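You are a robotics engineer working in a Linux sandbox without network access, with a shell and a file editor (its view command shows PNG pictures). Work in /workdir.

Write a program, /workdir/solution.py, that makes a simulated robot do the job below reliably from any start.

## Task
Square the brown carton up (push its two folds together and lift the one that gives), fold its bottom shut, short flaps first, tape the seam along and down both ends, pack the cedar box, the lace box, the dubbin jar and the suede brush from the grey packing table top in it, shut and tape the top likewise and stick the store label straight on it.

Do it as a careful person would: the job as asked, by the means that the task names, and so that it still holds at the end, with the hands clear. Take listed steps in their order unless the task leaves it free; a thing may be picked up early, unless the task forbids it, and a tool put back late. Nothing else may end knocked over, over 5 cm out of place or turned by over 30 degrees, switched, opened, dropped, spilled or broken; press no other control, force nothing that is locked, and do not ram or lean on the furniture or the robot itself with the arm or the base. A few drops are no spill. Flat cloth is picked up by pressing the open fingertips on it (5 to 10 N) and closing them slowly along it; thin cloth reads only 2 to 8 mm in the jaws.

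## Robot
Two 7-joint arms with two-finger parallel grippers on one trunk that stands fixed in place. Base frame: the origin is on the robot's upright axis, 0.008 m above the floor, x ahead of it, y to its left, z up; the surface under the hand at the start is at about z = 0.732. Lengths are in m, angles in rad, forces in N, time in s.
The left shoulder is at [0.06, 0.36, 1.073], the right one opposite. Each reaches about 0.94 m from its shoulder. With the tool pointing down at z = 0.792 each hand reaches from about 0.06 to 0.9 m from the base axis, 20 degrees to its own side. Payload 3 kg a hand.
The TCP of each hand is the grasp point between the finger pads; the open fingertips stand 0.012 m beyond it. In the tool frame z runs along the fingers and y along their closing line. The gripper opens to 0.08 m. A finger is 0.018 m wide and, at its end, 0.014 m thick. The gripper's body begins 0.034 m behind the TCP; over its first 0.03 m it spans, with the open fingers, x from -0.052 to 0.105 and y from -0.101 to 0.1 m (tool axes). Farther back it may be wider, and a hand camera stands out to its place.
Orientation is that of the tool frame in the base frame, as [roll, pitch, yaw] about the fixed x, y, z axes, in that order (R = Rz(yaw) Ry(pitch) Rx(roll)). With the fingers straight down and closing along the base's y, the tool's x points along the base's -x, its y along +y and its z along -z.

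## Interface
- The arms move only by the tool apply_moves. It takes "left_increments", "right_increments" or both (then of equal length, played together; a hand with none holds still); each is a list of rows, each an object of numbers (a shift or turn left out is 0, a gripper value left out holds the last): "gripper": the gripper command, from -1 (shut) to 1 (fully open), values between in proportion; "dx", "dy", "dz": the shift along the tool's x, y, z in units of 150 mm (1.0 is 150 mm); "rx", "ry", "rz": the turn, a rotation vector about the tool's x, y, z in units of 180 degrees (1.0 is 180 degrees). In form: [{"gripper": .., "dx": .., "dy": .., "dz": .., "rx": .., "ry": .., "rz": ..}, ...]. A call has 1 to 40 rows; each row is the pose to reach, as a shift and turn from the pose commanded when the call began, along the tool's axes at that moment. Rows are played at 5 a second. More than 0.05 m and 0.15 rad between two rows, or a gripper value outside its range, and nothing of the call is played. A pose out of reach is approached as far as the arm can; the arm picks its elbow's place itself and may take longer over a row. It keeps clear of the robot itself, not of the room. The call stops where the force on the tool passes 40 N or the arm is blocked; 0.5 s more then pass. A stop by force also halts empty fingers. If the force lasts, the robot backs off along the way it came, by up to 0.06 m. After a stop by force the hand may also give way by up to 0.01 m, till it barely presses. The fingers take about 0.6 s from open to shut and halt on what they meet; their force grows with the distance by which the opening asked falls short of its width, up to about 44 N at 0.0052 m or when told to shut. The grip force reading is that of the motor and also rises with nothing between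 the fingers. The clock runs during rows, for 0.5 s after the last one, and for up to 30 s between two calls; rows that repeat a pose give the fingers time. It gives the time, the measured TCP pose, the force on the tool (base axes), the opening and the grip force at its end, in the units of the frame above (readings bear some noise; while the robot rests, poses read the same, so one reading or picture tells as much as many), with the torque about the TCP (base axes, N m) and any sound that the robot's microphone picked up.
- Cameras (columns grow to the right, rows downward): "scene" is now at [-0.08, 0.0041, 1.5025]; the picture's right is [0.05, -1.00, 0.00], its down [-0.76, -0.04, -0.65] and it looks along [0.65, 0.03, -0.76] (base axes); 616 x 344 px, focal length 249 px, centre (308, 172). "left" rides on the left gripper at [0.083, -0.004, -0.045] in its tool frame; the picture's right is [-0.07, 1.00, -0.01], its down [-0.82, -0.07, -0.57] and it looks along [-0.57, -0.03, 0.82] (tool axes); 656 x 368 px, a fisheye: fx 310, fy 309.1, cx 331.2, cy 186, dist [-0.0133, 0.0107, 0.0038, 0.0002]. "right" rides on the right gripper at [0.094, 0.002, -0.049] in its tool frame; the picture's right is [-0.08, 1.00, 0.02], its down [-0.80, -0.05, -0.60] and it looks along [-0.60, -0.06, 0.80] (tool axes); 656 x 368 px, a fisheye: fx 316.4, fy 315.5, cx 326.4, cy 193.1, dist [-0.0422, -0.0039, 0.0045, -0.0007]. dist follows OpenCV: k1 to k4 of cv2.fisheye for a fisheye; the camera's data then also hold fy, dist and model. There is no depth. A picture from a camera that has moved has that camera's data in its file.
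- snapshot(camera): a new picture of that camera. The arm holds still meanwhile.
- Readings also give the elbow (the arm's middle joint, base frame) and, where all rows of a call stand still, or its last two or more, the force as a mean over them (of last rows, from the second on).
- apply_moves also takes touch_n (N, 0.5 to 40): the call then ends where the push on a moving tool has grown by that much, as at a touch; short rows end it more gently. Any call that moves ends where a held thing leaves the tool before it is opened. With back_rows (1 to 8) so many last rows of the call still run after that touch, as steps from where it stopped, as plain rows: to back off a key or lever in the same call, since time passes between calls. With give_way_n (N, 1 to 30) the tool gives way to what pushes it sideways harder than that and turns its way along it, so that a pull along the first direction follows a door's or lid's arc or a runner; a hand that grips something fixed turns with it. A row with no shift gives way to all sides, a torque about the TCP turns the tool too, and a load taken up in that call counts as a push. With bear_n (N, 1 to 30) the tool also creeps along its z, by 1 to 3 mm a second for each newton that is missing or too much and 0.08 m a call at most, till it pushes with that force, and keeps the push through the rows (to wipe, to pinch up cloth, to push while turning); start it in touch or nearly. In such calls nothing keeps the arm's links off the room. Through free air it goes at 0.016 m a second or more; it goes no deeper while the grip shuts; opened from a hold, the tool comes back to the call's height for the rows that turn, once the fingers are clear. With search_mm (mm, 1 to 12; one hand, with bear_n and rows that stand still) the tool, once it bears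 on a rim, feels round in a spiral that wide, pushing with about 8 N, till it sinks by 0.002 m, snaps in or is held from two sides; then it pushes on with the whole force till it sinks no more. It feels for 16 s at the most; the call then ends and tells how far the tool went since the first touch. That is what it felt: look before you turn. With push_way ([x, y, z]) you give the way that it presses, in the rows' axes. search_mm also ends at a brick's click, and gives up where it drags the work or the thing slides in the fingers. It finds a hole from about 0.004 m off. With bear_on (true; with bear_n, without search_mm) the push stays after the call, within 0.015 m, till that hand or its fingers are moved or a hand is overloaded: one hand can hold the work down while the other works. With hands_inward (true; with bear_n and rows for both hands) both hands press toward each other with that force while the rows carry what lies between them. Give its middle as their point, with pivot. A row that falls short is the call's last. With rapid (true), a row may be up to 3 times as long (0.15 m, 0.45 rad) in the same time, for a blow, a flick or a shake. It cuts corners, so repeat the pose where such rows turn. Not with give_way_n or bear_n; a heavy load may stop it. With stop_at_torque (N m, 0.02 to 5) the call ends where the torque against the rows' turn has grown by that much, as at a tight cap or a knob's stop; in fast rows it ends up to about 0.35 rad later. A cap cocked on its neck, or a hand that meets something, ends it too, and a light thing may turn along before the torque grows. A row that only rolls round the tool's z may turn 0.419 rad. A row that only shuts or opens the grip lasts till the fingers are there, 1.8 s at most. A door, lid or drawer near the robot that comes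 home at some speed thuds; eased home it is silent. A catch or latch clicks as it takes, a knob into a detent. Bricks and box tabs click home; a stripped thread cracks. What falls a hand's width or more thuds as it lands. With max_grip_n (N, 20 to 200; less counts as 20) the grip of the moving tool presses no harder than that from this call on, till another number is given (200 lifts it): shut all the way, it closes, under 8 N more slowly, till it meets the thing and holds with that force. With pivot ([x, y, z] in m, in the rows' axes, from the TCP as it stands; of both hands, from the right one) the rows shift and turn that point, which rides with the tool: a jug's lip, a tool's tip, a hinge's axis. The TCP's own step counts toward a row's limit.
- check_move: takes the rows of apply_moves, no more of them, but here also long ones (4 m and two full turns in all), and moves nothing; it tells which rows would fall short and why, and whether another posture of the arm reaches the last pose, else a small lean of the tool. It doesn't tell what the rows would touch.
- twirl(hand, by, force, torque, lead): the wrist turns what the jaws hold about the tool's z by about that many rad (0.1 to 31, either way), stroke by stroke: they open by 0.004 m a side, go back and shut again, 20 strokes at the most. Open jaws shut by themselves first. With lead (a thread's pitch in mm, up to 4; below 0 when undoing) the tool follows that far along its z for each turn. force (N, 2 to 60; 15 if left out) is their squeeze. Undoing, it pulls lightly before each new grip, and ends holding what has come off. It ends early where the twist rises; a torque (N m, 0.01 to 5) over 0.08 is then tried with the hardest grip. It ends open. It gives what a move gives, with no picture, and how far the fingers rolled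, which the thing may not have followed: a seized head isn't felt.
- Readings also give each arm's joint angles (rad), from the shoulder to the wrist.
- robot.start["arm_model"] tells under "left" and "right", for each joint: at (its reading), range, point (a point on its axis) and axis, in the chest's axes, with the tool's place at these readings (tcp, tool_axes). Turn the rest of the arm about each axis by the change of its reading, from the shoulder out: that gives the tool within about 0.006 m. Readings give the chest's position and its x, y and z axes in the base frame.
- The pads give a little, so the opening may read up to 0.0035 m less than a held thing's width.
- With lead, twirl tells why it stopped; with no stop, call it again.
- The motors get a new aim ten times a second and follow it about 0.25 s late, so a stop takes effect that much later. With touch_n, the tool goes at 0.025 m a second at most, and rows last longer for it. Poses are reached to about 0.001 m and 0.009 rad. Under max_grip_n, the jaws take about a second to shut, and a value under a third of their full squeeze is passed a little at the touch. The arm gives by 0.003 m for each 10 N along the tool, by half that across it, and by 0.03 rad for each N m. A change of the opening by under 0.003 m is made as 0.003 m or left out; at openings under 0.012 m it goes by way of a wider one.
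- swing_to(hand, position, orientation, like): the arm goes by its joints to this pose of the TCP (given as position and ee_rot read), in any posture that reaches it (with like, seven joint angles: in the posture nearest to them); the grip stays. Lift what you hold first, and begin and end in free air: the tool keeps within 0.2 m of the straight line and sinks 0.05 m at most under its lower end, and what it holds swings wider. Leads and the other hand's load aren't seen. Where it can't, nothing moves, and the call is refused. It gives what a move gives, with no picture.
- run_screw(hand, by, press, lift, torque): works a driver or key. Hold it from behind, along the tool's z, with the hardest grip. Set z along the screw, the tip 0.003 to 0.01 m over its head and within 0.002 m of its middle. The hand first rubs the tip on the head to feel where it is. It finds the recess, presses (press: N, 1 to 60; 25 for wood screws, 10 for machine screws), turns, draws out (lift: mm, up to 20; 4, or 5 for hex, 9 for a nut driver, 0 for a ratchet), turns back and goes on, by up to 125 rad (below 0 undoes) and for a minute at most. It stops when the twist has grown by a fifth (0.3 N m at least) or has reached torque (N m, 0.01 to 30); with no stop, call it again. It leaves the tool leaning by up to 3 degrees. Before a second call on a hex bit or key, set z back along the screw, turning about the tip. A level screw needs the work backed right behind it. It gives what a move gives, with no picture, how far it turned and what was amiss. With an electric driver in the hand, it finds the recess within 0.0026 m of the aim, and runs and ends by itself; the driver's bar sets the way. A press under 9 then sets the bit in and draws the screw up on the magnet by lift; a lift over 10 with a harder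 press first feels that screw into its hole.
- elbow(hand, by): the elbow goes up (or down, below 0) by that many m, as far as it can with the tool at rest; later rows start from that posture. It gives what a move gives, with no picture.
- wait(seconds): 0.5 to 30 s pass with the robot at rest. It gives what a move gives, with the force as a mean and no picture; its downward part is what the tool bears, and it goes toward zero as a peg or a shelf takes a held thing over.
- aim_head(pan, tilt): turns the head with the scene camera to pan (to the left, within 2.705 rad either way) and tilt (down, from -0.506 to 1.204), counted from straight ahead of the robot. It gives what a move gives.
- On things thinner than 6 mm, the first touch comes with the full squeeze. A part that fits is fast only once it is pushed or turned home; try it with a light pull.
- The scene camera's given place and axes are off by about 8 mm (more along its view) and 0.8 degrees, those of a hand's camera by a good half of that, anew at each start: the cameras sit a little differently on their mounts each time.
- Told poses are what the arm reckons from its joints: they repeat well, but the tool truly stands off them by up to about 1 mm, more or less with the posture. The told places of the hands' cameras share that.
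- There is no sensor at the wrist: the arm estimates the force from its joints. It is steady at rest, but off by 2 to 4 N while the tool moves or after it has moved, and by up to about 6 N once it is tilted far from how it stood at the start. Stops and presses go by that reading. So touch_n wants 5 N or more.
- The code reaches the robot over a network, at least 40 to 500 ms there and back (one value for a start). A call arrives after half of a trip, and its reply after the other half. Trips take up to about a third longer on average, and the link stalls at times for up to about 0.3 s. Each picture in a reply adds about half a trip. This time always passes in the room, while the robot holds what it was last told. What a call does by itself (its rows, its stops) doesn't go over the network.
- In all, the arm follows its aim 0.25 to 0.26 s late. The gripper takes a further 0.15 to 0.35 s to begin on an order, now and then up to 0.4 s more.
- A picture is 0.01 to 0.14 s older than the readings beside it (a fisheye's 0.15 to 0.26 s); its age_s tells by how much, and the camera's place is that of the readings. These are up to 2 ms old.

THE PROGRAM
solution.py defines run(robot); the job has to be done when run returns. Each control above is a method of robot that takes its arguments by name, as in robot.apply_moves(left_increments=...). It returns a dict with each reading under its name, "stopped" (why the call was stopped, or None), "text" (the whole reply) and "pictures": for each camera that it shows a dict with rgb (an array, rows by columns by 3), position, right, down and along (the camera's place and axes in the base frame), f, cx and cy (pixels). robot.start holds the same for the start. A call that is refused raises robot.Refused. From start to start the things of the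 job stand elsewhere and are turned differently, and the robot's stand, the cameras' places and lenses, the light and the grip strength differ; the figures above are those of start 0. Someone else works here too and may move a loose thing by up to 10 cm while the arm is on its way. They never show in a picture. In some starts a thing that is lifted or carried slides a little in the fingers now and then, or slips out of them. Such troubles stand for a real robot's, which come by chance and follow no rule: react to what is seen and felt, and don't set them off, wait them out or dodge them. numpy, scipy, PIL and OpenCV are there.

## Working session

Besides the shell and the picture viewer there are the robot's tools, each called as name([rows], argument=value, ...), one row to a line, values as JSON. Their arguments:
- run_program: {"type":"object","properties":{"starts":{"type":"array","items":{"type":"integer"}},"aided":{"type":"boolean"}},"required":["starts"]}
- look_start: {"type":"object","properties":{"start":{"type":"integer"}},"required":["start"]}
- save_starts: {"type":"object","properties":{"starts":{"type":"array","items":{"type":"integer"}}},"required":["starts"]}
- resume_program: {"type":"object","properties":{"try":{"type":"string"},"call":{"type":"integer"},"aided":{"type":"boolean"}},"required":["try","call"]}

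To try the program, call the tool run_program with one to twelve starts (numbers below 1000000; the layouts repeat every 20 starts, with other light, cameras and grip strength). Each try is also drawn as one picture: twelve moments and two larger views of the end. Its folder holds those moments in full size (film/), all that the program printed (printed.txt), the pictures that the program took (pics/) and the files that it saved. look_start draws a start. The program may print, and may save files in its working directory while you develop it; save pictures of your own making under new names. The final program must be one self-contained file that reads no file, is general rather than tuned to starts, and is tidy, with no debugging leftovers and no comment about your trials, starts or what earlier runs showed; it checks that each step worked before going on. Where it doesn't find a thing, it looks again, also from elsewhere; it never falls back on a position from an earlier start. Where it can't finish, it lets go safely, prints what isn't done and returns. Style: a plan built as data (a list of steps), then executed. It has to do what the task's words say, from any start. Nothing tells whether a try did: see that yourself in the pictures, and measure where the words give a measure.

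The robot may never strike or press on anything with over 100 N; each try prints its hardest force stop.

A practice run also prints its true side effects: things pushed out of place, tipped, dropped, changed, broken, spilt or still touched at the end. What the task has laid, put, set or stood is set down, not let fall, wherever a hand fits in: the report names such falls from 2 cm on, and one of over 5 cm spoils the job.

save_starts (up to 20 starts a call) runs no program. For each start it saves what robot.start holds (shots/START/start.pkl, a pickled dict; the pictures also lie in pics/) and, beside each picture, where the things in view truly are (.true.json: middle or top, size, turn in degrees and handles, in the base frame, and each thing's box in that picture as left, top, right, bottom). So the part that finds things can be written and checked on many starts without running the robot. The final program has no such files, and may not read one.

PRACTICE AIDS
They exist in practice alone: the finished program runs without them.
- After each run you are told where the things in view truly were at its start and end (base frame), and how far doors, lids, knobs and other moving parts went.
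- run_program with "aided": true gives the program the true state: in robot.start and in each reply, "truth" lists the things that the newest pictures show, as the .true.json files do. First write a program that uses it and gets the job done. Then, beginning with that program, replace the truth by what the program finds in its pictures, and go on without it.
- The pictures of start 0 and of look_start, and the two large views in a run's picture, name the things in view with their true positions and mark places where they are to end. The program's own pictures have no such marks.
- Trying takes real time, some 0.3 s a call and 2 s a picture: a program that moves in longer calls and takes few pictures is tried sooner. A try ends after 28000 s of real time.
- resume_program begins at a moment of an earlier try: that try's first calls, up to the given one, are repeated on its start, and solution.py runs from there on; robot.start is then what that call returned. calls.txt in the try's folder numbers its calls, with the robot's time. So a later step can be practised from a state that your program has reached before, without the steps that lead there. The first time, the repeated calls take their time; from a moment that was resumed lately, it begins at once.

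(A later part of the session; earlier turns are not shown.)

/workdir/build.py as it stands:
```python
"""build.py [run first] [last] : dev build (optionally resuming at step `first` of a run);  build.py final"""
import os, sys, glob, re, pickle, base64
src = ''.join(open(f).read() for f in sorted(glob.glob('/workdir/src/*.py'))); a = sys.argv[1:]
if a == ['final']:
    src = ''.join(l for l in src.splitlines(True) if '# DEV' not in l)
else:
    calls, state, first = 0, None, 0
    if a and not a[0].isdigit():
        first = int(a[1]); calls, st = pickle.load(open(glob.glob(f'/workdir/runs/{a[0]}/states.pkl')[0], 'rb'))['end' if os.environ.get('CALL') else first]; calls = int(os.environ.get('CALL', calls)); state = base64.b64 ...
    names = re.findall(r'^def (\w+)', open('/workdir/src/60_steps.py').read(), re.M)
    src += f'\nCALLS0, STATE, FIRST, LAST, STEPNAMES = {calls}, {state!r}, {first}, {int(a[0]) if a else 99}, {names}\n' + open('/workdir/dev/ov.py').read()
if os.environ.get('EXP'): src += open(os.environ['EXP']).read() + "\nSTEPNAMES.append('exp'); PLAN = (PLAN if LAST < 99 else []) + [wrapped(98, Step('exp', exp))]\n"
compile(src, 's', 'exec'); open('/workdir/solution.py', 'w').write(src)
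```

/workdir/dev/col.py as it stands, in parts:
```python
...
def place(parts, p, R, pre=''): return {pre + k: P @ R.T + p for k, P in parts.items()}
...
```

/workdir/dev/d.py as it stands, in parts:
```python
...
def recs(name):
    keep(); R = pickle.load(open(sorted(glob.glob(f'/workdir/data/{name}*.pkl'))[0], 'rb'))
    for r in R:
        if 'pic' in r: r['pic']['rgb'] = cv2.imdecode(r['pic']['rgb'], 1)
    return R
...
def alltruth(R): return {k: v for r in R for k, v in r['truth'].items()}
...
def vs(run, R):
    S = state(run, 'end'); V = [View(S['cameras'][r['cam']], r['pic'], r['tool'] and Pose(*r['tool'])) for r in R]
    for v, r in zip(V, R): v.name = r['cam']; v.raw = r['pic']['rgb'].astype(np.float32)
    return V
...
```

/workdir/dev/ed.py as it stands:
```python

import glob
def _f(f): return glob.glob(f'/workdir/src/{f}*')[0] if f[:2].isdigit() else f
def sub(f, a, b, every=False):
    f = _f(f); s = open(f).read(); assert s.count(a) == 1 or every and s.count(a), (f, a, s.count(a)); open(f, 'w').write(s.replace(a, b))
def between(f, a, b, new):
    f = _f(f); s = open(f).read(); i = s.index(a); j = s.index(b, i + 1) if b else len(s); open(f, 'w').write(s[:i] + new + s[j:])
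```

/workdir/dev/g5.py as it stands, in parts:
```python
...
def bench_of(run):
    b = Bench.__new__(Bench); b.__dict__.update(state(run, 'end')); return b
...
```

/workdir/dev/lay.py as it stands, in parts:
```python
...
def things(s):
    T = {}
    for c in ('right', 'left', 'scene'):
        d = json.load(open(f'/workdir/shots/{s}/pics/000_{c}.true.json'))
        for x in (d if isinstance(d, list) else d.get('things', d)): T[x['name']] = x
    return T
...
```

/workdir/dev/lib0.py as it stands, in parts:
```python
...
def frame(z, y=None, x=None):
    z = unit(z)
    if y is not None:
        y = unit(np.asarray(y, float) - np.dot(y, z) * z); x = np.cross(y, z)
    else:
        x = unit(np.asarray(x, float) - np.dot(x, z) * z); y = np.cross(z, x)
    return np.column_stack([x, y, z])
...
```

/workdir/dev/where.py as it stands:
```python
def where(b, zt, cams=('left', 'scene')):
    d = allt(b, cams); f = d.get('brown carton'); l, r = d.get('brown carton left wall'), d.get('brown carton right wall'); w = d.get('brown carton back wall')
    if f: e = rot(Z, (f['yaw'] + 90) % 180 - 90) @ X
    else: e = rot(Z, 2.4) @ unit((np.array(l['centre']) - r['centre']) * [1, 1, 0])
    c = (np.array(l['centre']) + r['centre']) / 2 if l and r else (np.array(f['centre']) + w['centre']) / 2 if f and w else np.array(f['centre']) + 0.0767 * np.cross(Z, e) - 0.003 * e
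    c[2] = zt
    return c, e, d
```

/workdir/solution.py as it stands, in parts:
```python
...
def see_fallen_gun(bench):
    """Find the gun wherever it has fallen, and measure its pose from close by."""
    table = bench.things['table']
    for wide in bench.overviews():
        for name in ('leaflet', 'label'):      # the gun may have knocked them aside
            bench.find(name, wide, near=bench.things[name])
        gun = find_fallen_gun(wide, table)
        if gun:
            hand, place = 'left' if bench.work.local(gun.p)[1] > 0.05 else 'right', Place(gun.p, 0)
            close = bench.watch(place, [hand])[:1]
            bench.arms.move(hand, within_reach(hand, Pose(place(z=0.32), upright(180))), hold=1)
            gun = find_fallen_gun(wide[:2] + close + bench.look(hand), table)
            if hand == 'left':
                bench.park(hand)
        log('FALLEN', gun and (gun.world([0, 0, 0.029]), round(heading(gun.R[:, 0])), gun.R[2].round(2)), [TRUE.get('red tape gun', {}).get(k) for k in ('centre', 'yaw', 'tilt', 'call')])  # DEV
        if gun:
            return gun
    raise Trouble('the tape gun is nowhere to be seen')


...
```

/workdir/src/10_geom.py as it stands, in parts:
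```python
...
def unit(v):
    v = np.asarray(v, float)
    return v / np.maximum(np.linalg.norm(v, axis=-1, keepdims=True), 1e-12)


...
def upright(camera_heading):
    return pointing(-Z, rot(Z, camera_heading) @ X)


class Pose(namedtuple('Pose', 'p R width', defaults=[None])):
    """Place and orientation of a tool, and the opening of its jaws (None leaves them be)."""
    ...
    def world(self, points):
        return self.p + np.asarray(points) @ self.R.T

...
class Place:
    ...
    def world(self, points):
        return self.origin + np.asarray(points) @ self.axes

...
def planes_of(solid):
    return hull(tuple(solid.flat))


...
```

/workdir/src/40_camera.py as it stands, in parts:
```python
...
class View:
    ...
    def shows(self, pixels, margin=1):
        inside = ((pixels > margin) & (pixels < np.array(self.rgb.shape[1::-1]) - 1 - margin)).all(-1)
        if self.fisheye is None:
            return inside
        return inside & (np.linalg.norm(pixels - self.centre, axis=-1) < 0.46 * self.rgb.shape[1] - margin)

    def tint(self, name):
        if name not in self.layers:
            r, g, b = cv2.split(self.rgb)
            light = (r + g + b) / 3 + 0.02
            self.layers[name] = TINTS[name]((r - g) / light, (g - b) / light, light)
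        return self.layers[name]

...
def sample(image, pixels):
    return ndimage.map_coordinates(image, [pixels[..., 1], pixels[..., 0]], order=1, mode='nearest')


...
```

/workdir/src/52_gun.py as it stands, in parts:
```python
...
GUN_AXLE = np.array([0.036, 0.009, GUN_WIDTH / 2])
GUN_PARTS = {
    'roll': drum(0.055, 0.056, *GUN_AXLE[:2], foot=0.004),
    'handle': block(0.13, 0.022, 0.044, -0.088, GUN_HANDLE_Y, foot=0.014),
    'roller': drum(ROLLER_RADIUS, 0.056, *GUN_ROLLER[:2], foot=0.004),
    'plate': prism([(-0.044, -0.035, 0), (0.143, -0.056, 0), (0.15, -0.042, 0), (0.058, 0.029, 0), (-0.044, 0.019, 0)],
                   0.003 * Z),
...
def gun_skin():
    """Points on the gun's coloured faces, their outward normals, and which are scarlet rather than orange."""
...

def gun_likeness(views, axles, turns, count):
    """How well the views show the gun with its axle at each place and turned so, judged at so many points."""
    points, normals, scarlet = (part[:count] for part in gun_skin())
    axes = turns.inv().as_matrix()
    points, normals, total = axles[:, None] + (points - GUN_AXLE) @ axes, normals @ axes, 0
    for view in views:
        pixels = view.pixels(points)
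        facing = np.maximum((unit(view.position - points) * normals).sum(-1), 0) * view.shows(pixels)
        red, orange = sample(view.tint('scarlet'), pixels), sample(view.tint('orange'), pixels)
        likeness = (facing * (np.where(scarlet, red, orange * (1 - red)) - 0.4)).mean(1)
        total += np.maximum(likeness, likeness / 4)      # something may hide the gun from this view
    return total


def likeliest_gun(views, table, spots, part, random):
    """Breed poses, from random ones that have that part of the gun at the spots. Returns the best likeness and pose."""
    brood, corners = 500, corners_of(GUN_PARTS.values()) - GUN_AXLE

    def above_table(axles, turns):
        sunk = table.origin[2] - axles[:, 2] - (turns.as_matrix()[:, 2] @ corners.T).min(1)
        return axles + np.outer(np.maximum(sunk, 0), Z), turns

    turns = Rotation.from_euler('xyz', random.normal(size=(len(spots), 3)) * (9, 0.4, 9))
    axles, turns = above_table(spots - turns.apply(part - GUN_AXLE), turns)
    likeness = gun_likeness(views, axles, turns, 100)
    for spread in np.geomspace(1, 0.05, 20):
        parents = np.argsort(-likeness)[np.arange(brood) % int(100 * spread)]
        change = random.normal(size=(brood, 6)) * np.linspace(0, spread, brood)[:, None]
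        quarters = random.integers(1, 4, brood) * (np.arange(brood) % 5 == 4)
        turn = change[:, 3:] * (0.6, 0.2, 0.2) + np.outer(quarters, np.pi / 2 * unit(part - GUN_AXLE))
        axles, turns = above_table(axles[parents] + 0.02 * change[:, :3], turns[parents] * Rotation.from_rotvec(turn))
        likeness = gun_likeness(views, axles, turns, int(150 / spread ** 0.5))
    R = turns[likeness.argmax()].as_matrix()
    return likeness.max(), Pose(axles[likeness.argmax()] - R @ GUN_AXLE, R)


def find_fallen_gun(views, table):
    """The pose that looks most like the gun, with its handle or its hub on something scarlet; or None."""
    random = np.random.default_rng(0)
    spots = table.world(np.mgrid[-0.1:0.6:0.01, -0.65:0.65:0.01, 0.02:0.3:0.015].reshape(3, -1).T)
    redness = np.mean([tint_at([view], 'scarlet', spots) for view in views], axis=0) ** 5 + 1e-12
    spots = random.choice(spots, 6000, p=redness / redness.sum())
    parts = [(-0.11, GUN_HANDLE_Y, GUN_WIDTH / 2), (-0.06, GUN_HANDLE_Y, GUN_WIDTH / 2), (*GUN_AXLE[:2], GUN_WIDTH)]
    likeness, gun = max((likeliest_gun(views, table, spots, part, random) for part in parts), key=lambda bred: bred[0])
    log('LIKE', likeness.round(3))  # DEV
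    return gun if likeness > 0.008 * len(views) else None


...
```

View /tmp/a.png

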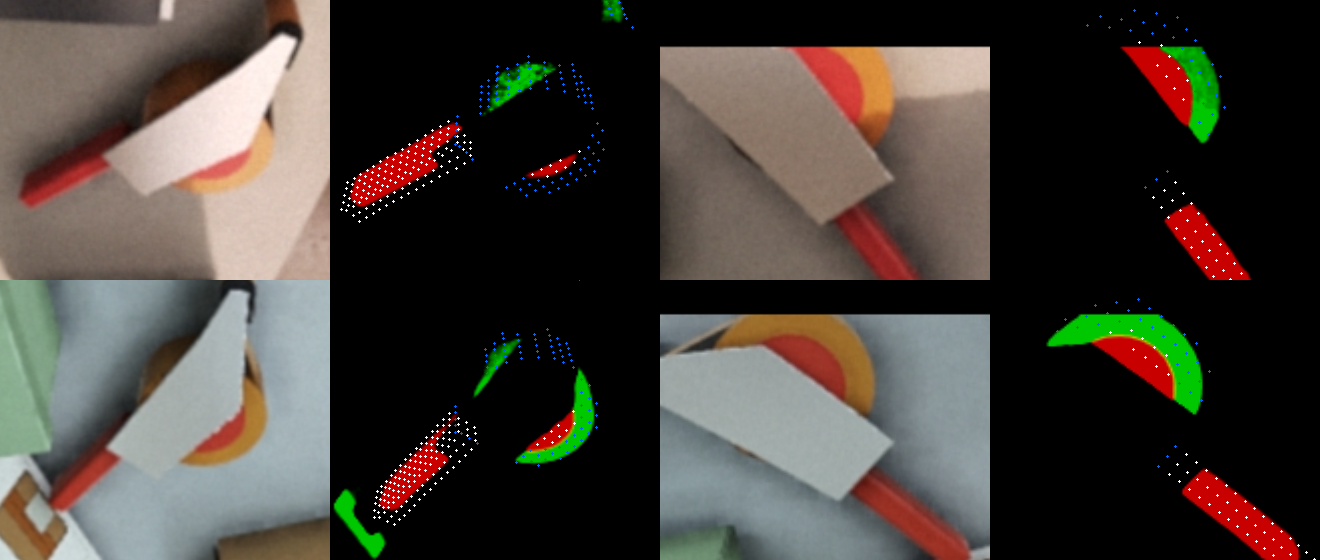

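```bash
cd /workdir && cat > /tmp/e.py <<'E'
exec(open('dev/ed.py').read())
between('52', 'def gun_likeness', 'def likeliest_gun', '''def behind_plate(eyes, points):
    """Which points of the gun its plate hides from each eye, all in the gun's frame."""
    normals, offsets = planes_of(GUN_PARTS['plate'])
    rim = np.abs(normals[:, 2]) < 0.5
    crossings = points + (eyes[:, None] - points) * points[:, 2:] / (points[:, 2:] + np.abs(eyes[:, None, 2:]))
    return (eyes[:, 2:] < 0) & ((crossings @ normals[rim].T + offsets[rim]).max(-1) < 0)


def gun_likeness(views, axles, turns, count):
    """How well the views show the gun with its axle at each place and turned so, judged at so many points."""
    skin, normals, scarlet = (part[:count] for part in gun_skin())
    axes = turns.inv().as_matrix()
    points, normals, total = axles[:, None] + (skin - GUN_AXLE) @ axes, normals @ axes, 0
    for view in views:
        pixels = view.pixels(points)
        seen = view.shows(pixels) & ~behind_plate(turns.inv().apply(view.position - axles) + GUN_AXLE, skin)
        facing = np.maximum((unit(view.position - points) * normals).sum(-1), 0) * seen
        red, orange = sample(view.tint('scarlet'), pixels), sample(view.tint('orange'), pixels)
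        likeness = (facing * (np.where(scarlet, red, orange * (1 - red)) - 0.4)).mean(1)
        total += np.maximum(likeness, likeness / 4)      # something may hide the gun from this view
    return total


''')
sub('52', "likeness > 0.008 * len(views)", "likeness > 0.006 * len(views)")
sub('60', "Pose(place(z=0.32), upright(180))", "Pose(place(-0.07, 0, 0.32), upright(180))")
E
python3 /tmp/e.py; cat > /tmp/p.py <<'E'
exec(open('/workdir/dev/g5.py').read().split("if __name__")[0])
import time
for run, calls in (('116_start155', (196, 219, 263)), ('116_start160', (330, 266)), ('116_start153', (192, 206)), ('116_start154', (356,)), ('116_start162', (321, 349)), ('116_start157', (250,))):
    R = recs(run); b = bench_of(run)
    for c in calls:
        r = [x for x in R if x['call'] <= c and x['cam'] != 'scene'][-4:]; T = alltruth(r).get('red tape gun', {'centre': 0}); t = time.time(); g = find_fallen_gun(vs(run, r), b.things['table'])
        print(g and (g.world([0, 0, 0.029]) - T['centre'], g.R[2, 2].round(2)), T.get('tilt'), round(time.time() - t, 1))
E
OMP_NUM_THREADS=1 python3 /tmp/p.py | paste - -; sed -i 's/bench.see_carton({.flaps.: HALF_SHUT}, {.flaps.: SHUT}); recover_gun/recover_gun/; s/except Slipped: log(.REAL SLIP.)/except Trouble as x: log("REAL SLIP", x)/' dev/x20.py; EXP=dev/x20.py python3 build.py 8
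```

```text
LIKE 0.071	(array([ 0.002 , -0.0043,  0.0011]), np.float64(-1.0)) 176 15.9
LIKE 0.295	(array([ 0.0009, -0.0004, -0.0006]), np.float64(1.0)) 0 14.9
LIKE 0.093	(array([-0.0022, -0.0037,  0.0024]), np.float64(1.0)) 0 15.5
LIKE 0.176	(array([ 0.0015, -0.0011, -0.    ]), np.float64(1.0)) 0 15.0
LIKE 0.053	(array([-0.0142,  0.0099,  0.0047]), np.float64(-0.04)) 90 15.5
LIKE 0.106	(array([ 0.0009, -0.0013,  0.0011]), np.float64(-1.0)) 175 15.3
LIKE 0.112	(array([-0.0011, -0.0057,  0.0014]), np.float64(-0.99)) 176 14.7
LIKE 0.136	(array([-0.0009,  0.0013,  0.0017]), np.float64(-1.0)) 176 15.2
LIKE 0.197	(array([-0.0075, -0.0001, -0.001 ]), np.float64(-0.77)) 138 14.3
LIKE 0.092	(array([-0.0046, -0.0031,  0.0053]), np.float64(-0.99)) 177 15.3
LIKE 0.002	None None 16.1
```

run_program(starts=[158,159,162,163,152,157,154,111,160,161,153,155], aided=true)

```text
start 158: the program ran to its end; ended at 849 s after 368 calls; force stops 1, the hardest at 40 N; side effects: none; picture: runs/117_start158/film.png
truly, at the start (base frame, m): brown carton middle [0.603, 0.359, 0.734], turned -67.0 degrees; cedar box middle [0.501, 0.753, 0.75], turned 26.0 degrees; brown carton inside top [0.562, 0.342, 0.81], turned -67.0 degrees; lace box middle [0.61, 0.561, 0.745], turned -102.0 degrees; dubbin jar middle [0.422, 0.525, 0.754], turned -81.0 degrees; suede brush middle [0.36, 0.639, 0.748], turned 148.0 degrees; store label middle [0.725, -0.202, 0.807], turned -43.0 degrees; red tape gun middle [0.625, 0.023, 0.761], turned -8.0 degrees; brown carton back bottom flap middle [0.579, 0.187, 0.743], turned to 0.0 degrees (shut 90.0, open 0.0); brown carton back wall middle [0.661, 0.221, 0.743], turned to 178.0 degrees (shut 90.0, open 0.0); brown carton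 left bottom flap middle [0.511, 0.359, 0.74], turned to 0.0 degrees (shut 90.0, open 0.0); brown carton front bottom flap middle [0.521, 0.325, 0.734], turned to 0.0 degrees (shut 90.0, open 0.0); brown carton left wall middle [0.589, 0.392, 0.74], turned to 2.0 degrees (shut 90.0, open 0.0); brown carton left top flap middle [0.668, 0.424, 0.74], turned to 0.0 degrees (shut 90.0, open 0.0); brown carton back top flap middle [0.743, 0.255, 0.743], turned to 0.0 degrees (shut 90.0, open 0.0); brown carton front top flap middle [0.685, 0.394, 0.734], turned to 0.0 degrees (shut 90.0, open 0.0)
truly, at the end (base frame, m): brown carton middle [0.493, 0.131, 0.858], turned 12.0 degrees; cedar box middle [0.501, 0.753, 0.75], turned 26.0 degrees; brown carton inside top [0.476, 0.206, 0.903], turned 12.0 degrees; lace box middle [0.604, 0.585, 0.745], turned -106.0 degrees; dubbin jar middle [0.484, 0.573, 0.754], turned -63.0 degrees; suede brush middle [0.36, 0.639, 0.748], turned 148.0 degrees; store label middle [0.725, -0.202, 0.807], turned -43.0 degrees; brown carton back bottom flap middle [0.473, 0.252, 0.932], turned to 53.0 degrees (shut 90.0, open 0.0); brown carton back wall middle [0.466, 0.282, 0.858], turned to 92.5 degrees (shut 90.0, open 0.0); brown carton left bottom flap middle [0.408, 0.189, 0.906], turned to 88.7 degrees (shut 90.0, open 0.0); brown carton right bottom flap middle [0.551, 0.223, 0.906], turned to 88.8 degrees (shut 90.0, open 0.0); brown carton front bottom flap middle [0.486, 0.16, 0.932], turned to 52.9 degrees (shut 90.0, open 0.0); brown carton left wall middle [0.37, 0.183, 0.858], turned to 87.5 degrees (shut 90.0, open 0.0); brown carton right wall middle [0.589, 0.23, 0.858], turned to 87.5 degrees (shut 90.0, open 0.0);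 brown carton back top flap middle [0.466, 0.282, 0.77], turned to 0.6 degrees (shut 90.0, open 0.0)
truly, parts that move: brown carton back bottom flap turns from 90 (shut) to 0 (open) degrees: 0 at the start, -2.1 to 90.3 on the way, 53 at the end; brown carton back wall turns from 90 (shut) to 0 (open) degrees: 178 at the start, 52.5 to 178 on the way, 92.5 at the end; brown carton left bottom flap turns from 90 (shut) to 0 (open) degrees: 0 at the start, 0 to 98.6 on the way, 88.7 at the end; brown carton front bottom flap turns from 90 (shut) to 0 (open) degrees: 0 at the start, -2.4 to 90.3 on the way, 52.9 at the end; brown carton left wall turns from 90 (shut) to 0 (open) degrees: 2 at the start, 2 to 127.5 on the way, 87.5 at the end; brown carton left top flap turns from 90 (shut) to 0 (open) degrees: 0 at the start, 0 to 0 on the way, -0 at the end; brown carton back top flap turns from 90 (shut) to 0 (open) degrees: 0 at the start, 0 to 1.3 on the way, 0.6 at the end; brown carton front top flap turns from 90 (shut) to 0 (open) degrees: 0 at the start, -0.2 to 7.2 on the way, 1.5 at the end
drop 0 mode 0 recovered in 107
drop 1 mode 1 recovered in 30
2 out of reach
While freeing the left hand: out of reach
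2 out of reach
While freeing the right hand: out of reach
2 out of reach
While freeing the right hand: out of reach
drop 2 mode 2 NOT recovered
The carton is packed, taped and labelled.

start 159: the program ran to its end; ended at 1207 s after 528 calls; force stops 0; side effects: store box socks lid was pushed out of place; picture: runs/117_start159/film.png
truly, at the start (base frame, m): brown carton middle [0.515, -0.057, 0.733], turned -128.0 degrees; cedar box middle [0.574, 0.293, 0.749], turned -7.0 degrees; brown carton inside top [0.48, -0.029, 0.81], turned -128.0 degrees; lace box middle [0.488, 0.208, 0.744], turned 69.0 degrees; dubbin jar middle [0.722, 0.308, 0.753], turned -48.0 degrees; suede brush middle [0.718, 0.129, 0.747], turned 91.0 degrees; store label middle [0.46, -0.544, 0.806], turned -97.0 degrees; brown carton front top flap middle [0.585, -0.112, 0.733], turned to 0.0 degrees (shut 90.0, open 0.0); brown carton left top flap middle [0.603, -0.082, 0.739], turned to 0.0 degrees (shut 90.0, open 0.0); brown carton back top flap middle [0.492, -0.229, 0.742], turned to 0.0 degrees (shut 90.0, open 0.0); leaflet middle [0.89, -0.165, 0.864], turned -91.0 degrees; red tape gun middle [0.474, -0.357, 0.76], turned -14.0 degrees; brown carton left wall middle [0.537, -0.029, 0.739], turned to 2.0 degrees (shut 90.0, open 0.0); brown carton back wall middle [0.422, -0.174, 0.742], turned to 178.0 degrees (shut 90.0, open 0.0); brown carton left bottom flap middle [0.47, 0.023, 0.739], turned to 0.0 degrees (shut 90.0, open 0.0); brown carton front bottom flap middle [0.445, -0.002, 0.733], turned to 0.0 degrees (shut 90.0, open 0.0)
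truly, at the end (base frame, m): brown carton middle [0.509, 0.004, 0.858], turned 3.0 degrees; cedar box middle [0.619, 0.337, 0.749], turned 48.0 degrees; brown carton inside top [0.505, 0.08, 0.902], turned 3.0 degrees; lace box middle [0.438, 0.356, 0.744], turned 78.0 degrees; dubbin jar middle [0.722, 0.308, 0.753], turned -48.0 degrees; suede brush middle [0.77, 0.385, 0.747], turned 138.0 degrees; store label middle [0.46, -0.544, 0.806], turned -97.0 degrees; red tape gun middle [0.485, -0.361, 0.76], turned -26.0 degrees; label feeder middle [0.497, -0.548, 0.769], turned -97.0 degrees; brown carton front bottom flap middle [0.508, 0.034, 0.931], turned to 52.9 degrees (shut 90.0, open 0.0); brown carton back bottom flap middle [0.509, 0.127, 0.931], turned to 52.9 degrees (shut 90.0, open 0.0); brown carton back wall middle [0.507, 0.157, 0.858], turned to 92.5 degrees (shut 90.0, open 0.0)
truly, parts that move: brown carton front top flap turns from 90 (shut) to 0 (open) degrees: 0 at the start, -0.8 to 6.9 on the way, 0.8 at the end; brown carton left top flap turns from 90 (shut) to 0 (open) degrees: 0 at the start, 0 to 0 on the way, -0 at the end; brown carton back top flap turns from 90 (shut) to 0 (open) degrees: 0 at the start, -0.4 to 1.7 on the way, 1.3 at the end; brown carton left wall turns from 90 (shut) to 0 (open) degrees: 2 at the start, 2 to 126.9 on the way, 87.5 at the end; brown carton back wall turns from 90 (shut) to 0 (open) degrees: 178 at the start, 53.1 to 178 on the way, 92.5 at the end; brown carton left bottom flap turns from 90 (shut) to 0 (open) degrees: 0 at the start, 0 to 96.5 on the way, 88.8 at the end; brown carton front bottom flap turns from 90 (shut) to 0 (open) degrees: 0 at the start, -2.3 to 90.3 on the way, 52.9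 at the end; brown carton right wall turns from 90 (shut) to 0 (open) degrees: 2 at the start, 2 to 126.9 on the way, 87.5 at the end
0 the right hand is empty
drop 0 mode 3 recovered in 168
drop 1 mode 0 recovered in 107
drop 2 mode 1 recovered in 179
drop 3 mode 2 recovered in 194
The carton is packed, taped and labelled.

start 162: the program ran to its end; ended at 1378 s after 569 calls; force stops 3, the hardest at 64 N; side effects: none; picture: runs/117_start162/film.png
truly, at the start (base frame, m): brown carton middle [0.48, 0.045, 0.747], turned -123.0 degrees; cedar box middle [0.675, 0.282, 0.764], turned -102.0 degrees; brown carton inside top [0.442, 0.069, 0.824], turned -123.0 degrees; lace box middle [0.53, 0.223, 0.759], turned 180.0 degrees; dubbin jar middle [0.372, 0.351, 0.768], turned 45.0 degrees; suede brush middle [0.531, 0.36, 0.762], turned 37.0 degrees; store label middle [0.42, -0.533, 0.821], turned -97.0 degrees; leaflet middle [0.757, -0.115, 0.878], turned -107.0 degrees; brown carton back top flap middle [0.472, -0.129, 0.757], turned to 0.0 degrees (shut 90.0, open 0.0); brown carton front top flap middle [0.554, -0.004, 0.747], turned to 0.0 degrees (shut 90.0, open 0.0); brown carton left top flap middle [0.57, 0.028, 0.754], turned to 0.0 degrees (shut 90.0, open 0.0); brown carton back wall middle [0.398, -0.081, 0.757], turned to 178.0 degrees (shut 90.0, open 0.0); brown carton left bottom flap middle [0.428, 0.121, 0.754], turned to 0.0 degrees (shut 90.0, open 0.0); brown carton left wall middle [0.499, 0.074, 0.754], turned to 2.0 degrees (shut 90.0, open 0.0); red tape gun middle [0.412, -0.326, 0.775], turned -23.0 degrees; brown carton front bottom flap middle [0.405, 0.093, 0.747], turned to 0.0 degrees (shut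 90.0, open 0.0)
truly, at the end (base frame, m): brown carton middle [0.49, 0.023, 0.872], turned 3.0 degrees; cedar box middle [0.424, 0.449, 0.764], turned -158.0 degrees; brown carton inside top [0.486, 0.099, 0.917], turned 3.0 degrees; lace box middle [0.683, 0.415, 0.759], turned 172.0 degrees; dubbin jar middle [0.372, 0.351, 0.768], turned 45.0 degrees; suede brush middle [0.56, 0.392, 0.762], turned 82.0 degrees; store label middle [0.42, -0.533, 0.821], turned -97.0 degrees; label feeder middle [0.457, -0.537, 0.783], turned -97.0 degrees; brown carton back bottom flap middle [0.491, 0.138, 0.923], turned to 90.3 degrees (shut 90.0, open 0.0); brown carton back wall middle [0.488, 0.176, 0.872], turned to 92.6 degrees (shut 90.0, open 0.0); brown carton left bottom flap middle [0.416, 0.094, 0.919], turned to 90.0 degrees (shut 90.0, open 0.0)
truly, parts that move: brown carton back top flap turns from 90 (shut) to 0 (open) degrees: 0 at the start, -1.2 to 1.2 on the way, -0.1 at the end; brown carton front top flap turns from 90 (shut) to 0 (open) degrees: 0 at the start, 0 to 6.7 on the way, 1.6 at the end; brown carton left top flap turns from 90 (shut) to 0 (open) degrees: 0 at the start, 0 to 0.1 on the way, 0.1 at the end; brown carton back wall turns from 90 (shut) to 0 (open) degrees: 178 at the start, 52.9 to 178 on the way, 92.6 at the end; brown carton left bottom flap turns from 90 (shut) to 0 (open) degrees: 0 at the start, 0 to 100.3 on the way, 90 at the end; brown carton left wall turns from 90 (shut) to 0 (open) degrees: 2 at the start, 2 to 127.1 on the way, 87.4 at the end; brown carton front bottom flap turns from 90 (shut) to 0 (open) degrees: 0 at the start, -2.3 to 90.3 on the way, 90.3 at the end; brown carton right top flap turns from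 90 (shut) to 0 (open) degrees: -0 at the start, -0.1 to -0 on the way, -0.1 at the end
drop 0 mode 3 recovered in 110
drop 1 mode 0 recovered in 96
drop 2 mode 1 recovered in 377
3 stopped in row 11 (right hand): the force on the tool passed its limit at 60 N (the readin
3 stopped in row 11 (right hand): the force on the tool passed its limit at 52 N (the readin
3 stopped in row 11 (right hand): the force on the tool passed its limit at 64 N (the readin
drop 3 mode 2 NOT recovered
The carton is packed, taped and labelled.

start 163: the program ran to its end; ended at 686 s after 315 calls; force stops 2, the hardest at 77 N; side effects: none; picture: runs/117_start163/film.png
truly, at the start (base frame, m): cedar box middle [0.641, 0.515, 0.763], turned -10.0 degrees; brown carton inside top [0.641, 0.315, 0.823], turned -173.0 degrees; lace box middle [0.527, 0.458, 0.758], turned -99.0 degrees; dubbin jar middle [0.558, 0.667, 0.767], turned 76.0 degrees; suede brush middle [0.43, 0.589, 0.761], turned -93.0 degrees; store label middle [0.671, -0.254, 0.82], turned -76.0 degrees; brown carton right bottom flap middle [0.453, 0.332, 0.749], turned to -0.0 degrees (shut 90.0, open 0.0); brown carton back bottom flap middle [0.487, 0.34, 0.756], turned to 0.0 degrees (shut 90.0, open 0.0); brown carton right top flap middle [0.473, 0.164, 0.749], turned to -0.0 degrees (shut 90.0, open 0.0); brown carton back top flap middle [0.508, 0.164, 0.756], turned to 0.0 degrees (shut 90.0, open 0.0); brown carton right wall middle [0.463, 0.248, 0.749], turned to 2.0 degrees (shut 90.0, open 0.0); brown carton back wall middle [0.498, 0.252, 0.756], turned to 178.0 degrees (shut 90.0, open 0.0); red tape gun middle [0.643, -0.103, 0.774], turned 24.0 degrees; brown carton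 front bottom flap middle [0.636, 0.358, 0.747], turned to 0.0 degrees (shut 90.0, open 0.0); brown carton front top flap middle [0.657, 0.182, 0.747], turned to 0.0 degrees (shut 90.0, open 0.0); brown carton left bottom flap middle [0.671, 0.359, 0.753], turned to 0.0 degrees (shut 90.0, open 0.0)
truly, at the end (base frame, m): brown carton middle [0.503, 0.101, 0.871], turned 13.0 degrees; cedar box middle [0.641, 0.515, 0.763], turned -10.0 degrees; brown carton inside top [0.487, 0.176, 0.916], turned 13.0 degrees; lace box middle [0.527, 0.458, 0.758], turned -99.0 degrees; dubbin jar middle [0.558, 0.667, 0.767], turned 76.0 degrees; suede brush middle [0.43, 0.589, 0.761], turned -93.0 degrees; store label middle [0.671, -0.254, 0.82], turned -76.0 degrees; brown carton back bottom flap middle [0.483, 0.223, 0.945], turned to 53.0 degrees (shut 90.0, open 0.0); brown carton back wall middle [0.476, 0.253, 0.871], turned to 92.5 degrees (shut 90.0, open 0.0); brown carton left bottom flap middle [0.418, 0.16, 0.919], turned to 88.8 degrees (shut 90.0, open 0.0); brown carton right bottom flap middle [0.561, 0.195, 0.919], turned to 88.8 degrees (shut 90.0, open 0.0); brown carton front bottom flap middle [0.497, 0.131, 0.945], turned to 52.9 degrees (shut 90.0, open 0.0); brown carton left wall middle [0.38, 0.153, 0.871], turned to 87.5 degrees (shut 90.0, open 0.0); brown carton back top flap middle [0.476, 0.252, 0.783], turned to 1.4 degrees (shut 90.0, open 0.0); brown carton right wall middle [0.599, 0.201, 0.871], turned to 87.5 degrees (shut 90.0, open 0.0)
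truly, parts that move: brown carton right bottom flap turns from 90 (shut) to 0 (open) degrees: -0 at the start, -0.1 to 96.8 on the way, 88.8 at the end; brown carton back bottom flap turns from 90 (shut) to 0 (open) degrees: 0 at the start, -1.9 to 90.3 on the way, 53 at the end; brown carton right top flap turns from 90 (shut) to 0 (open) degrees: -0 at the start, -0.1 to -0 on the way, -0 at the end; brown carton back top flap turns from 90 (shut) to 0 (open) degrees: 0 at the start, 0 to 1.4 on the way, 1.4 at the end; brown carton right wall turns from 90 (shut) to 0 (open) degrees: 2 at the start, 2 to 127.4 on the way, 87.5 at the end; brown carton back wall turns from 90 (shut) to 0 (open) degrees: 178 at the start, 52.6 to 178 on the way, 92.5 at the end; brown carton front bottom flap turns from 90 (shut) to 0 (open) degrees: 0 at the start, -2.3 to 90.3 on the way, 52.9 at the end; brown carton front top flap turns from 90 (shut) to 0 (open) degrees: 0 at the start, 0 to 5.5 on the way, 0.7 at the end
drop 0 mode 1 recovered in 112
1 stopped in row 3 (left hand): the force on the tool passed its limit at 77 N (the readings
1 the tape gun is nowhere to be seen
1 stopped in row 3 (right hand): the force on the tool passed its limit at 52 N (the reading
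drop 1 mode 2 NOT recovered
The carton is packed, taped and labelled.

start 152: the program ran to its end; ended at 1274 s after 503 calls; force stops 0; side effects: none; picture: runs/117_start152/film.png
truly, at the start (base frame, m): brown carton middle [0.719, 0.135, 0.744], turned -95.0 degrees; cedar box middle [0.681, 0.476, 0.76], turned 164.0 degrees; brown carton inside top [0.675, 0.139, 0.82], turned -95.0 degrees; lace box middle [0.671, 0.33, 0.755], turned -168.0 degrees; dubbin jar middle [0.519, 0.325, 0.764], turned 5.0 degrees; suede brush middle [0.545, 0.449, 0.758], turned -54.0 degrees; store label middle [0.863, -0.385, 0.817], turned -73.0 degrees; brown carton back bottom flap middle [0.619, -0.007, 0.753], turned to 0.0 degrees (shut 90.0, open 0.0); brown carton back wall middle [0.707, -0.014, 0.753], turned to 178.0 degrees (shut 90.0, open 0.0); brown carton front bottom flap middle [0.631, 0.142, 0.744], turned to 0.0 degrees (shut 90.0, open 0.0); brown carton back top flap middle [0.796, -0.021, 0.753], turned to 0.0 degrees (shut 90.0, open 0.0); red tape gun middle [0.781, -0.235, 0.771], turned 31.0 degrees; brown carton left bottom flap middle [0.638, 0.177, 0.75], turned to 0.0 degrees (shut 90.0, open 0.0); brown carton left wall middle [0.722, 0.17, 0.75], turned to 2.0 degrees (shut 90.0, open 0.0); brown carton front top flap middle [0.808, 0.128, 0.744], turned to 0.0 degrees (shut 90.0, open 0.0); brown carton left top flap middle [0.807, 0.163, 0.75], turned to 0.0 degrees (shut 90.0, open 0.0)
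truly, at the end (base frame, m): brown carton middle [0.582, -0.006, 0.868], turned 3.0 degrees; cedar box middle [0.681, 0.476, 0.76], turned 164.0 degrees; brown carton inside top [0.579, 0.07, 0.913], turned 3.0 degrees; lace box middle [0.671, 0.33, 0.755], turned -168.0 degrees; dubbin jar middle [0.519, 0.325, 0.764], turned 5.0 degrees; suede brush middle [0.545, 0.449, 0.758], turned -54.0 degrees; store label middle [0.863, -0.385, 0.817], turned -73.0 degrees
truly, parts that move: brown carton back bottom flap turns from 90 (shut) to 0 (open) degrees: 0 at the start, -2.2 to 90.3 on the way, 78.7 at the end; brown carton back wall turns from 90 (shut) to 0 (open) degrees: 178 at the start, 52.9 to 178 on the way, 92.6 at the end; brown carton front bottom flap turns from 90 (shut) to 0 (open) degrees: 0 at the start, -2.5 to 90.3 on the way, 78.4 at the end; brown carton back top flap turns from 90 (shut) to 0 (open) degrees: 0 at the start, -0.4 to 1.6 on the way, 1.6 at the end; brown carton left bottom flap turns from 90 (shut) to 0 (open) degrees: 0 at the start, 0 to 95.4 on the way, 89.4 at the end; brown carton left wall turns from 90 (shut) to 0 (open) degrees: 2 at the start, 2 to 127.1 on the way, 87.4 at the end; brown carton front top flap turns from 90 (shut) to 0 (open) degrees: 0 at the start, -0.2 to 6.7 on the way, 0 at the end; brown carton left top flap turns from 90 (shut) to 0 (open) degrees: 0 at the start, 0 to 0 on the way, 0 at the end
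drop 0 mode 2 recovered in 180
drop 1 mode 3 recovered in 112
2 the right hand is empty
drop 2 mode 0 recovered in 279
3 the fingers do not get hold of the tape gun
3 the fingers do not get hold of the tape gun
3 the fingers do not get hold of the tape gun
drop 3 mode 1 NOT recovered
The carton is packed, taped and labelled.

start 157: the program ran to its end; ended at 1200 s after 497 calls; force stops 0; side effects: none; picture: runs/117_start157/film.png
truly, at the start (base frame, m): brown carton middle [0.483, 0.14, 0.742], turned -59.0 degrees; cedar box middle [0.546, 0.498, 0.758], turned 119.0 degrees; brown carton inside top [0.445, 0.117, 0.818], turned -59.0 degrees; lace box middle [0.603, 0.29, 0.753], turned -81.0 degrees; dubbin jar middle [0.379, 0.342, 0.762], turned -137.0 degrees; suede brush middle [0.295, 0.463, 0.756], turned -48.0 degrees; store label middle [0.609, -0.397, 0.815], turned -50.0 degrees; brown carton back bottom flap middle [0.483, -0.035, 0.751], turned to 0.0 degrees (shut 90.0, open 0.0); brown carton back wall middle [0.559, 0.011, 0.751], turned to 178.0 degrees (shut 90.0, open 0.0); red tape gun middle [0.541, -0.203, 0.769], turned 4.0 degrees; brown carton front bottom flap middle [0.406, 0.094, 0.742], turned to 0.0 degrees (shut 90.0, open 0.0); brown carton back top flap middle [0.636, 0.056, 0.751], turned to 0.0 degrees (shut 90.0, open 0.0); brown carton left bottom flap middle [0.392, 0.127, 0.748], turned to 0.0 degrees (shut 90.0, open 0.0); brown carton left wall middle [0.465, 0.17, 0.748], turned to 2.0 degrees (shut 90.0, open 0.0); brown carton front top flap middle [0.559, 0.185, 0.742], turned to 0.0 degrees (shut 90.0, open 0.0); brown carton left top flap middle [0.538, 0.213, 0.748], turned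 to 0.0 degrees (shut 90.0, open 0.0)
truly, at the end (base frame, m): brown carton middle [0.477, 0.06, 0.866], turned 1.0 degrees; cedar box middle [0.546, 0.498, 0.758], turned 119.0 degrees; brown carton inside top [0.476, 0.136, 0.911], turned 1.0 degrees; lace box middle [0.432, 0.51, 0.753], turned -49.0 degrees; dubbin jar middle [0.413, 0.406, 0.762], turned -119.0 degrees; suede brush middle [0.31, 0.469, 0.756], turned -19.0 degrees; store label middle [0.609, -0.397, 0.815], turned -50.0 degrees; red tape gun middle [0.555, -0.203, 0.769], turned 5.0 degrees; brown carton front bottom flap middle [0.476, 0.098, 0.917], turned to 90.0 degrees (shut 90.0, open 0.0); label feeder middle [0.638, -0.373, 0.777], turned -50.0 degrees; brown carton left bottom flap middle [0.405, 0.133, 0.913], turned to 89.7 degrees (shut 90.0, open 0.0); brown carton right bottom flap middle [0.552, 0.14, 0.913], turned to 89.7 degrees (shut 90.0, open 0.0); brown carton front top flap middle [0.477, 0.06, 0.778], turned to 0.1 degrees (shut 90.0, open 0.0); brown carton back bottom flap middle [0.481, 0.175, 0.917], turned to 90.0 degrees (shut 90.0, open 0.0); brown carton back wall middle [0.48, 0.213, 0.866], turned to 92.6 degrees (shut 90.0, open 0.0); brown carton left wall middle [0.367, 0.134, 0.866], turned to 87.4 degrees (shut 90.0, open 0.0)
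truly, parts that move: brown carton back bottom flap turns from 90 (shut) to 0 (open) degrees: 0 at the start, -1.9 to 90.3 on the way, 90 at the end; brown carton back wall turns from 90 (shut) to 0 (open) degrees: 178 at the start, 53 to 178 on the way, 92.6 at the end; brown carton front bottom flap turns from 90 (shut) to 0 (open) degrees: 0 at the start, -2.4 to 90.3 on the way, 90 at the end; brown carton back top flap turns from 90 (shut) to 0 (open) degrees: 0 at the start, 0 to 1.1 on the way, 0.7 at the end; brown carton left bottom flap turns from 90 (shut) to 0 (open) degrees: 0 at the start, 0 to 97.8 on the way, 89.7 at the end; brown carton left wall turns from 90 (shut) to 0 (open) degrees: 2 at the start, 2 to 127 on the way, 87.4 at the end; brown carton front top flap turns from 90 (shut) to 0 (open) degrees: 0 at the start, 0 to 6.3 on the way, 0.1 at the end; brown carton left top flap turns from 90 (shut) to 0 (open) degrees: 0 at the start, 0 to 0 on the way, -0 at the end
drop 0 mode 0 recovered in 110
drop 1 mode 1 recovered in 158
drop 2 mode 2 recovered in 174
drop 3 mode 3 recovered in 119
The carton is packed, taped and labelled.

start 154: the program ran to its end; ended at 1198 s after 501 calls; force stops 0; side effects: none; picture: runs/117_start154/film.png
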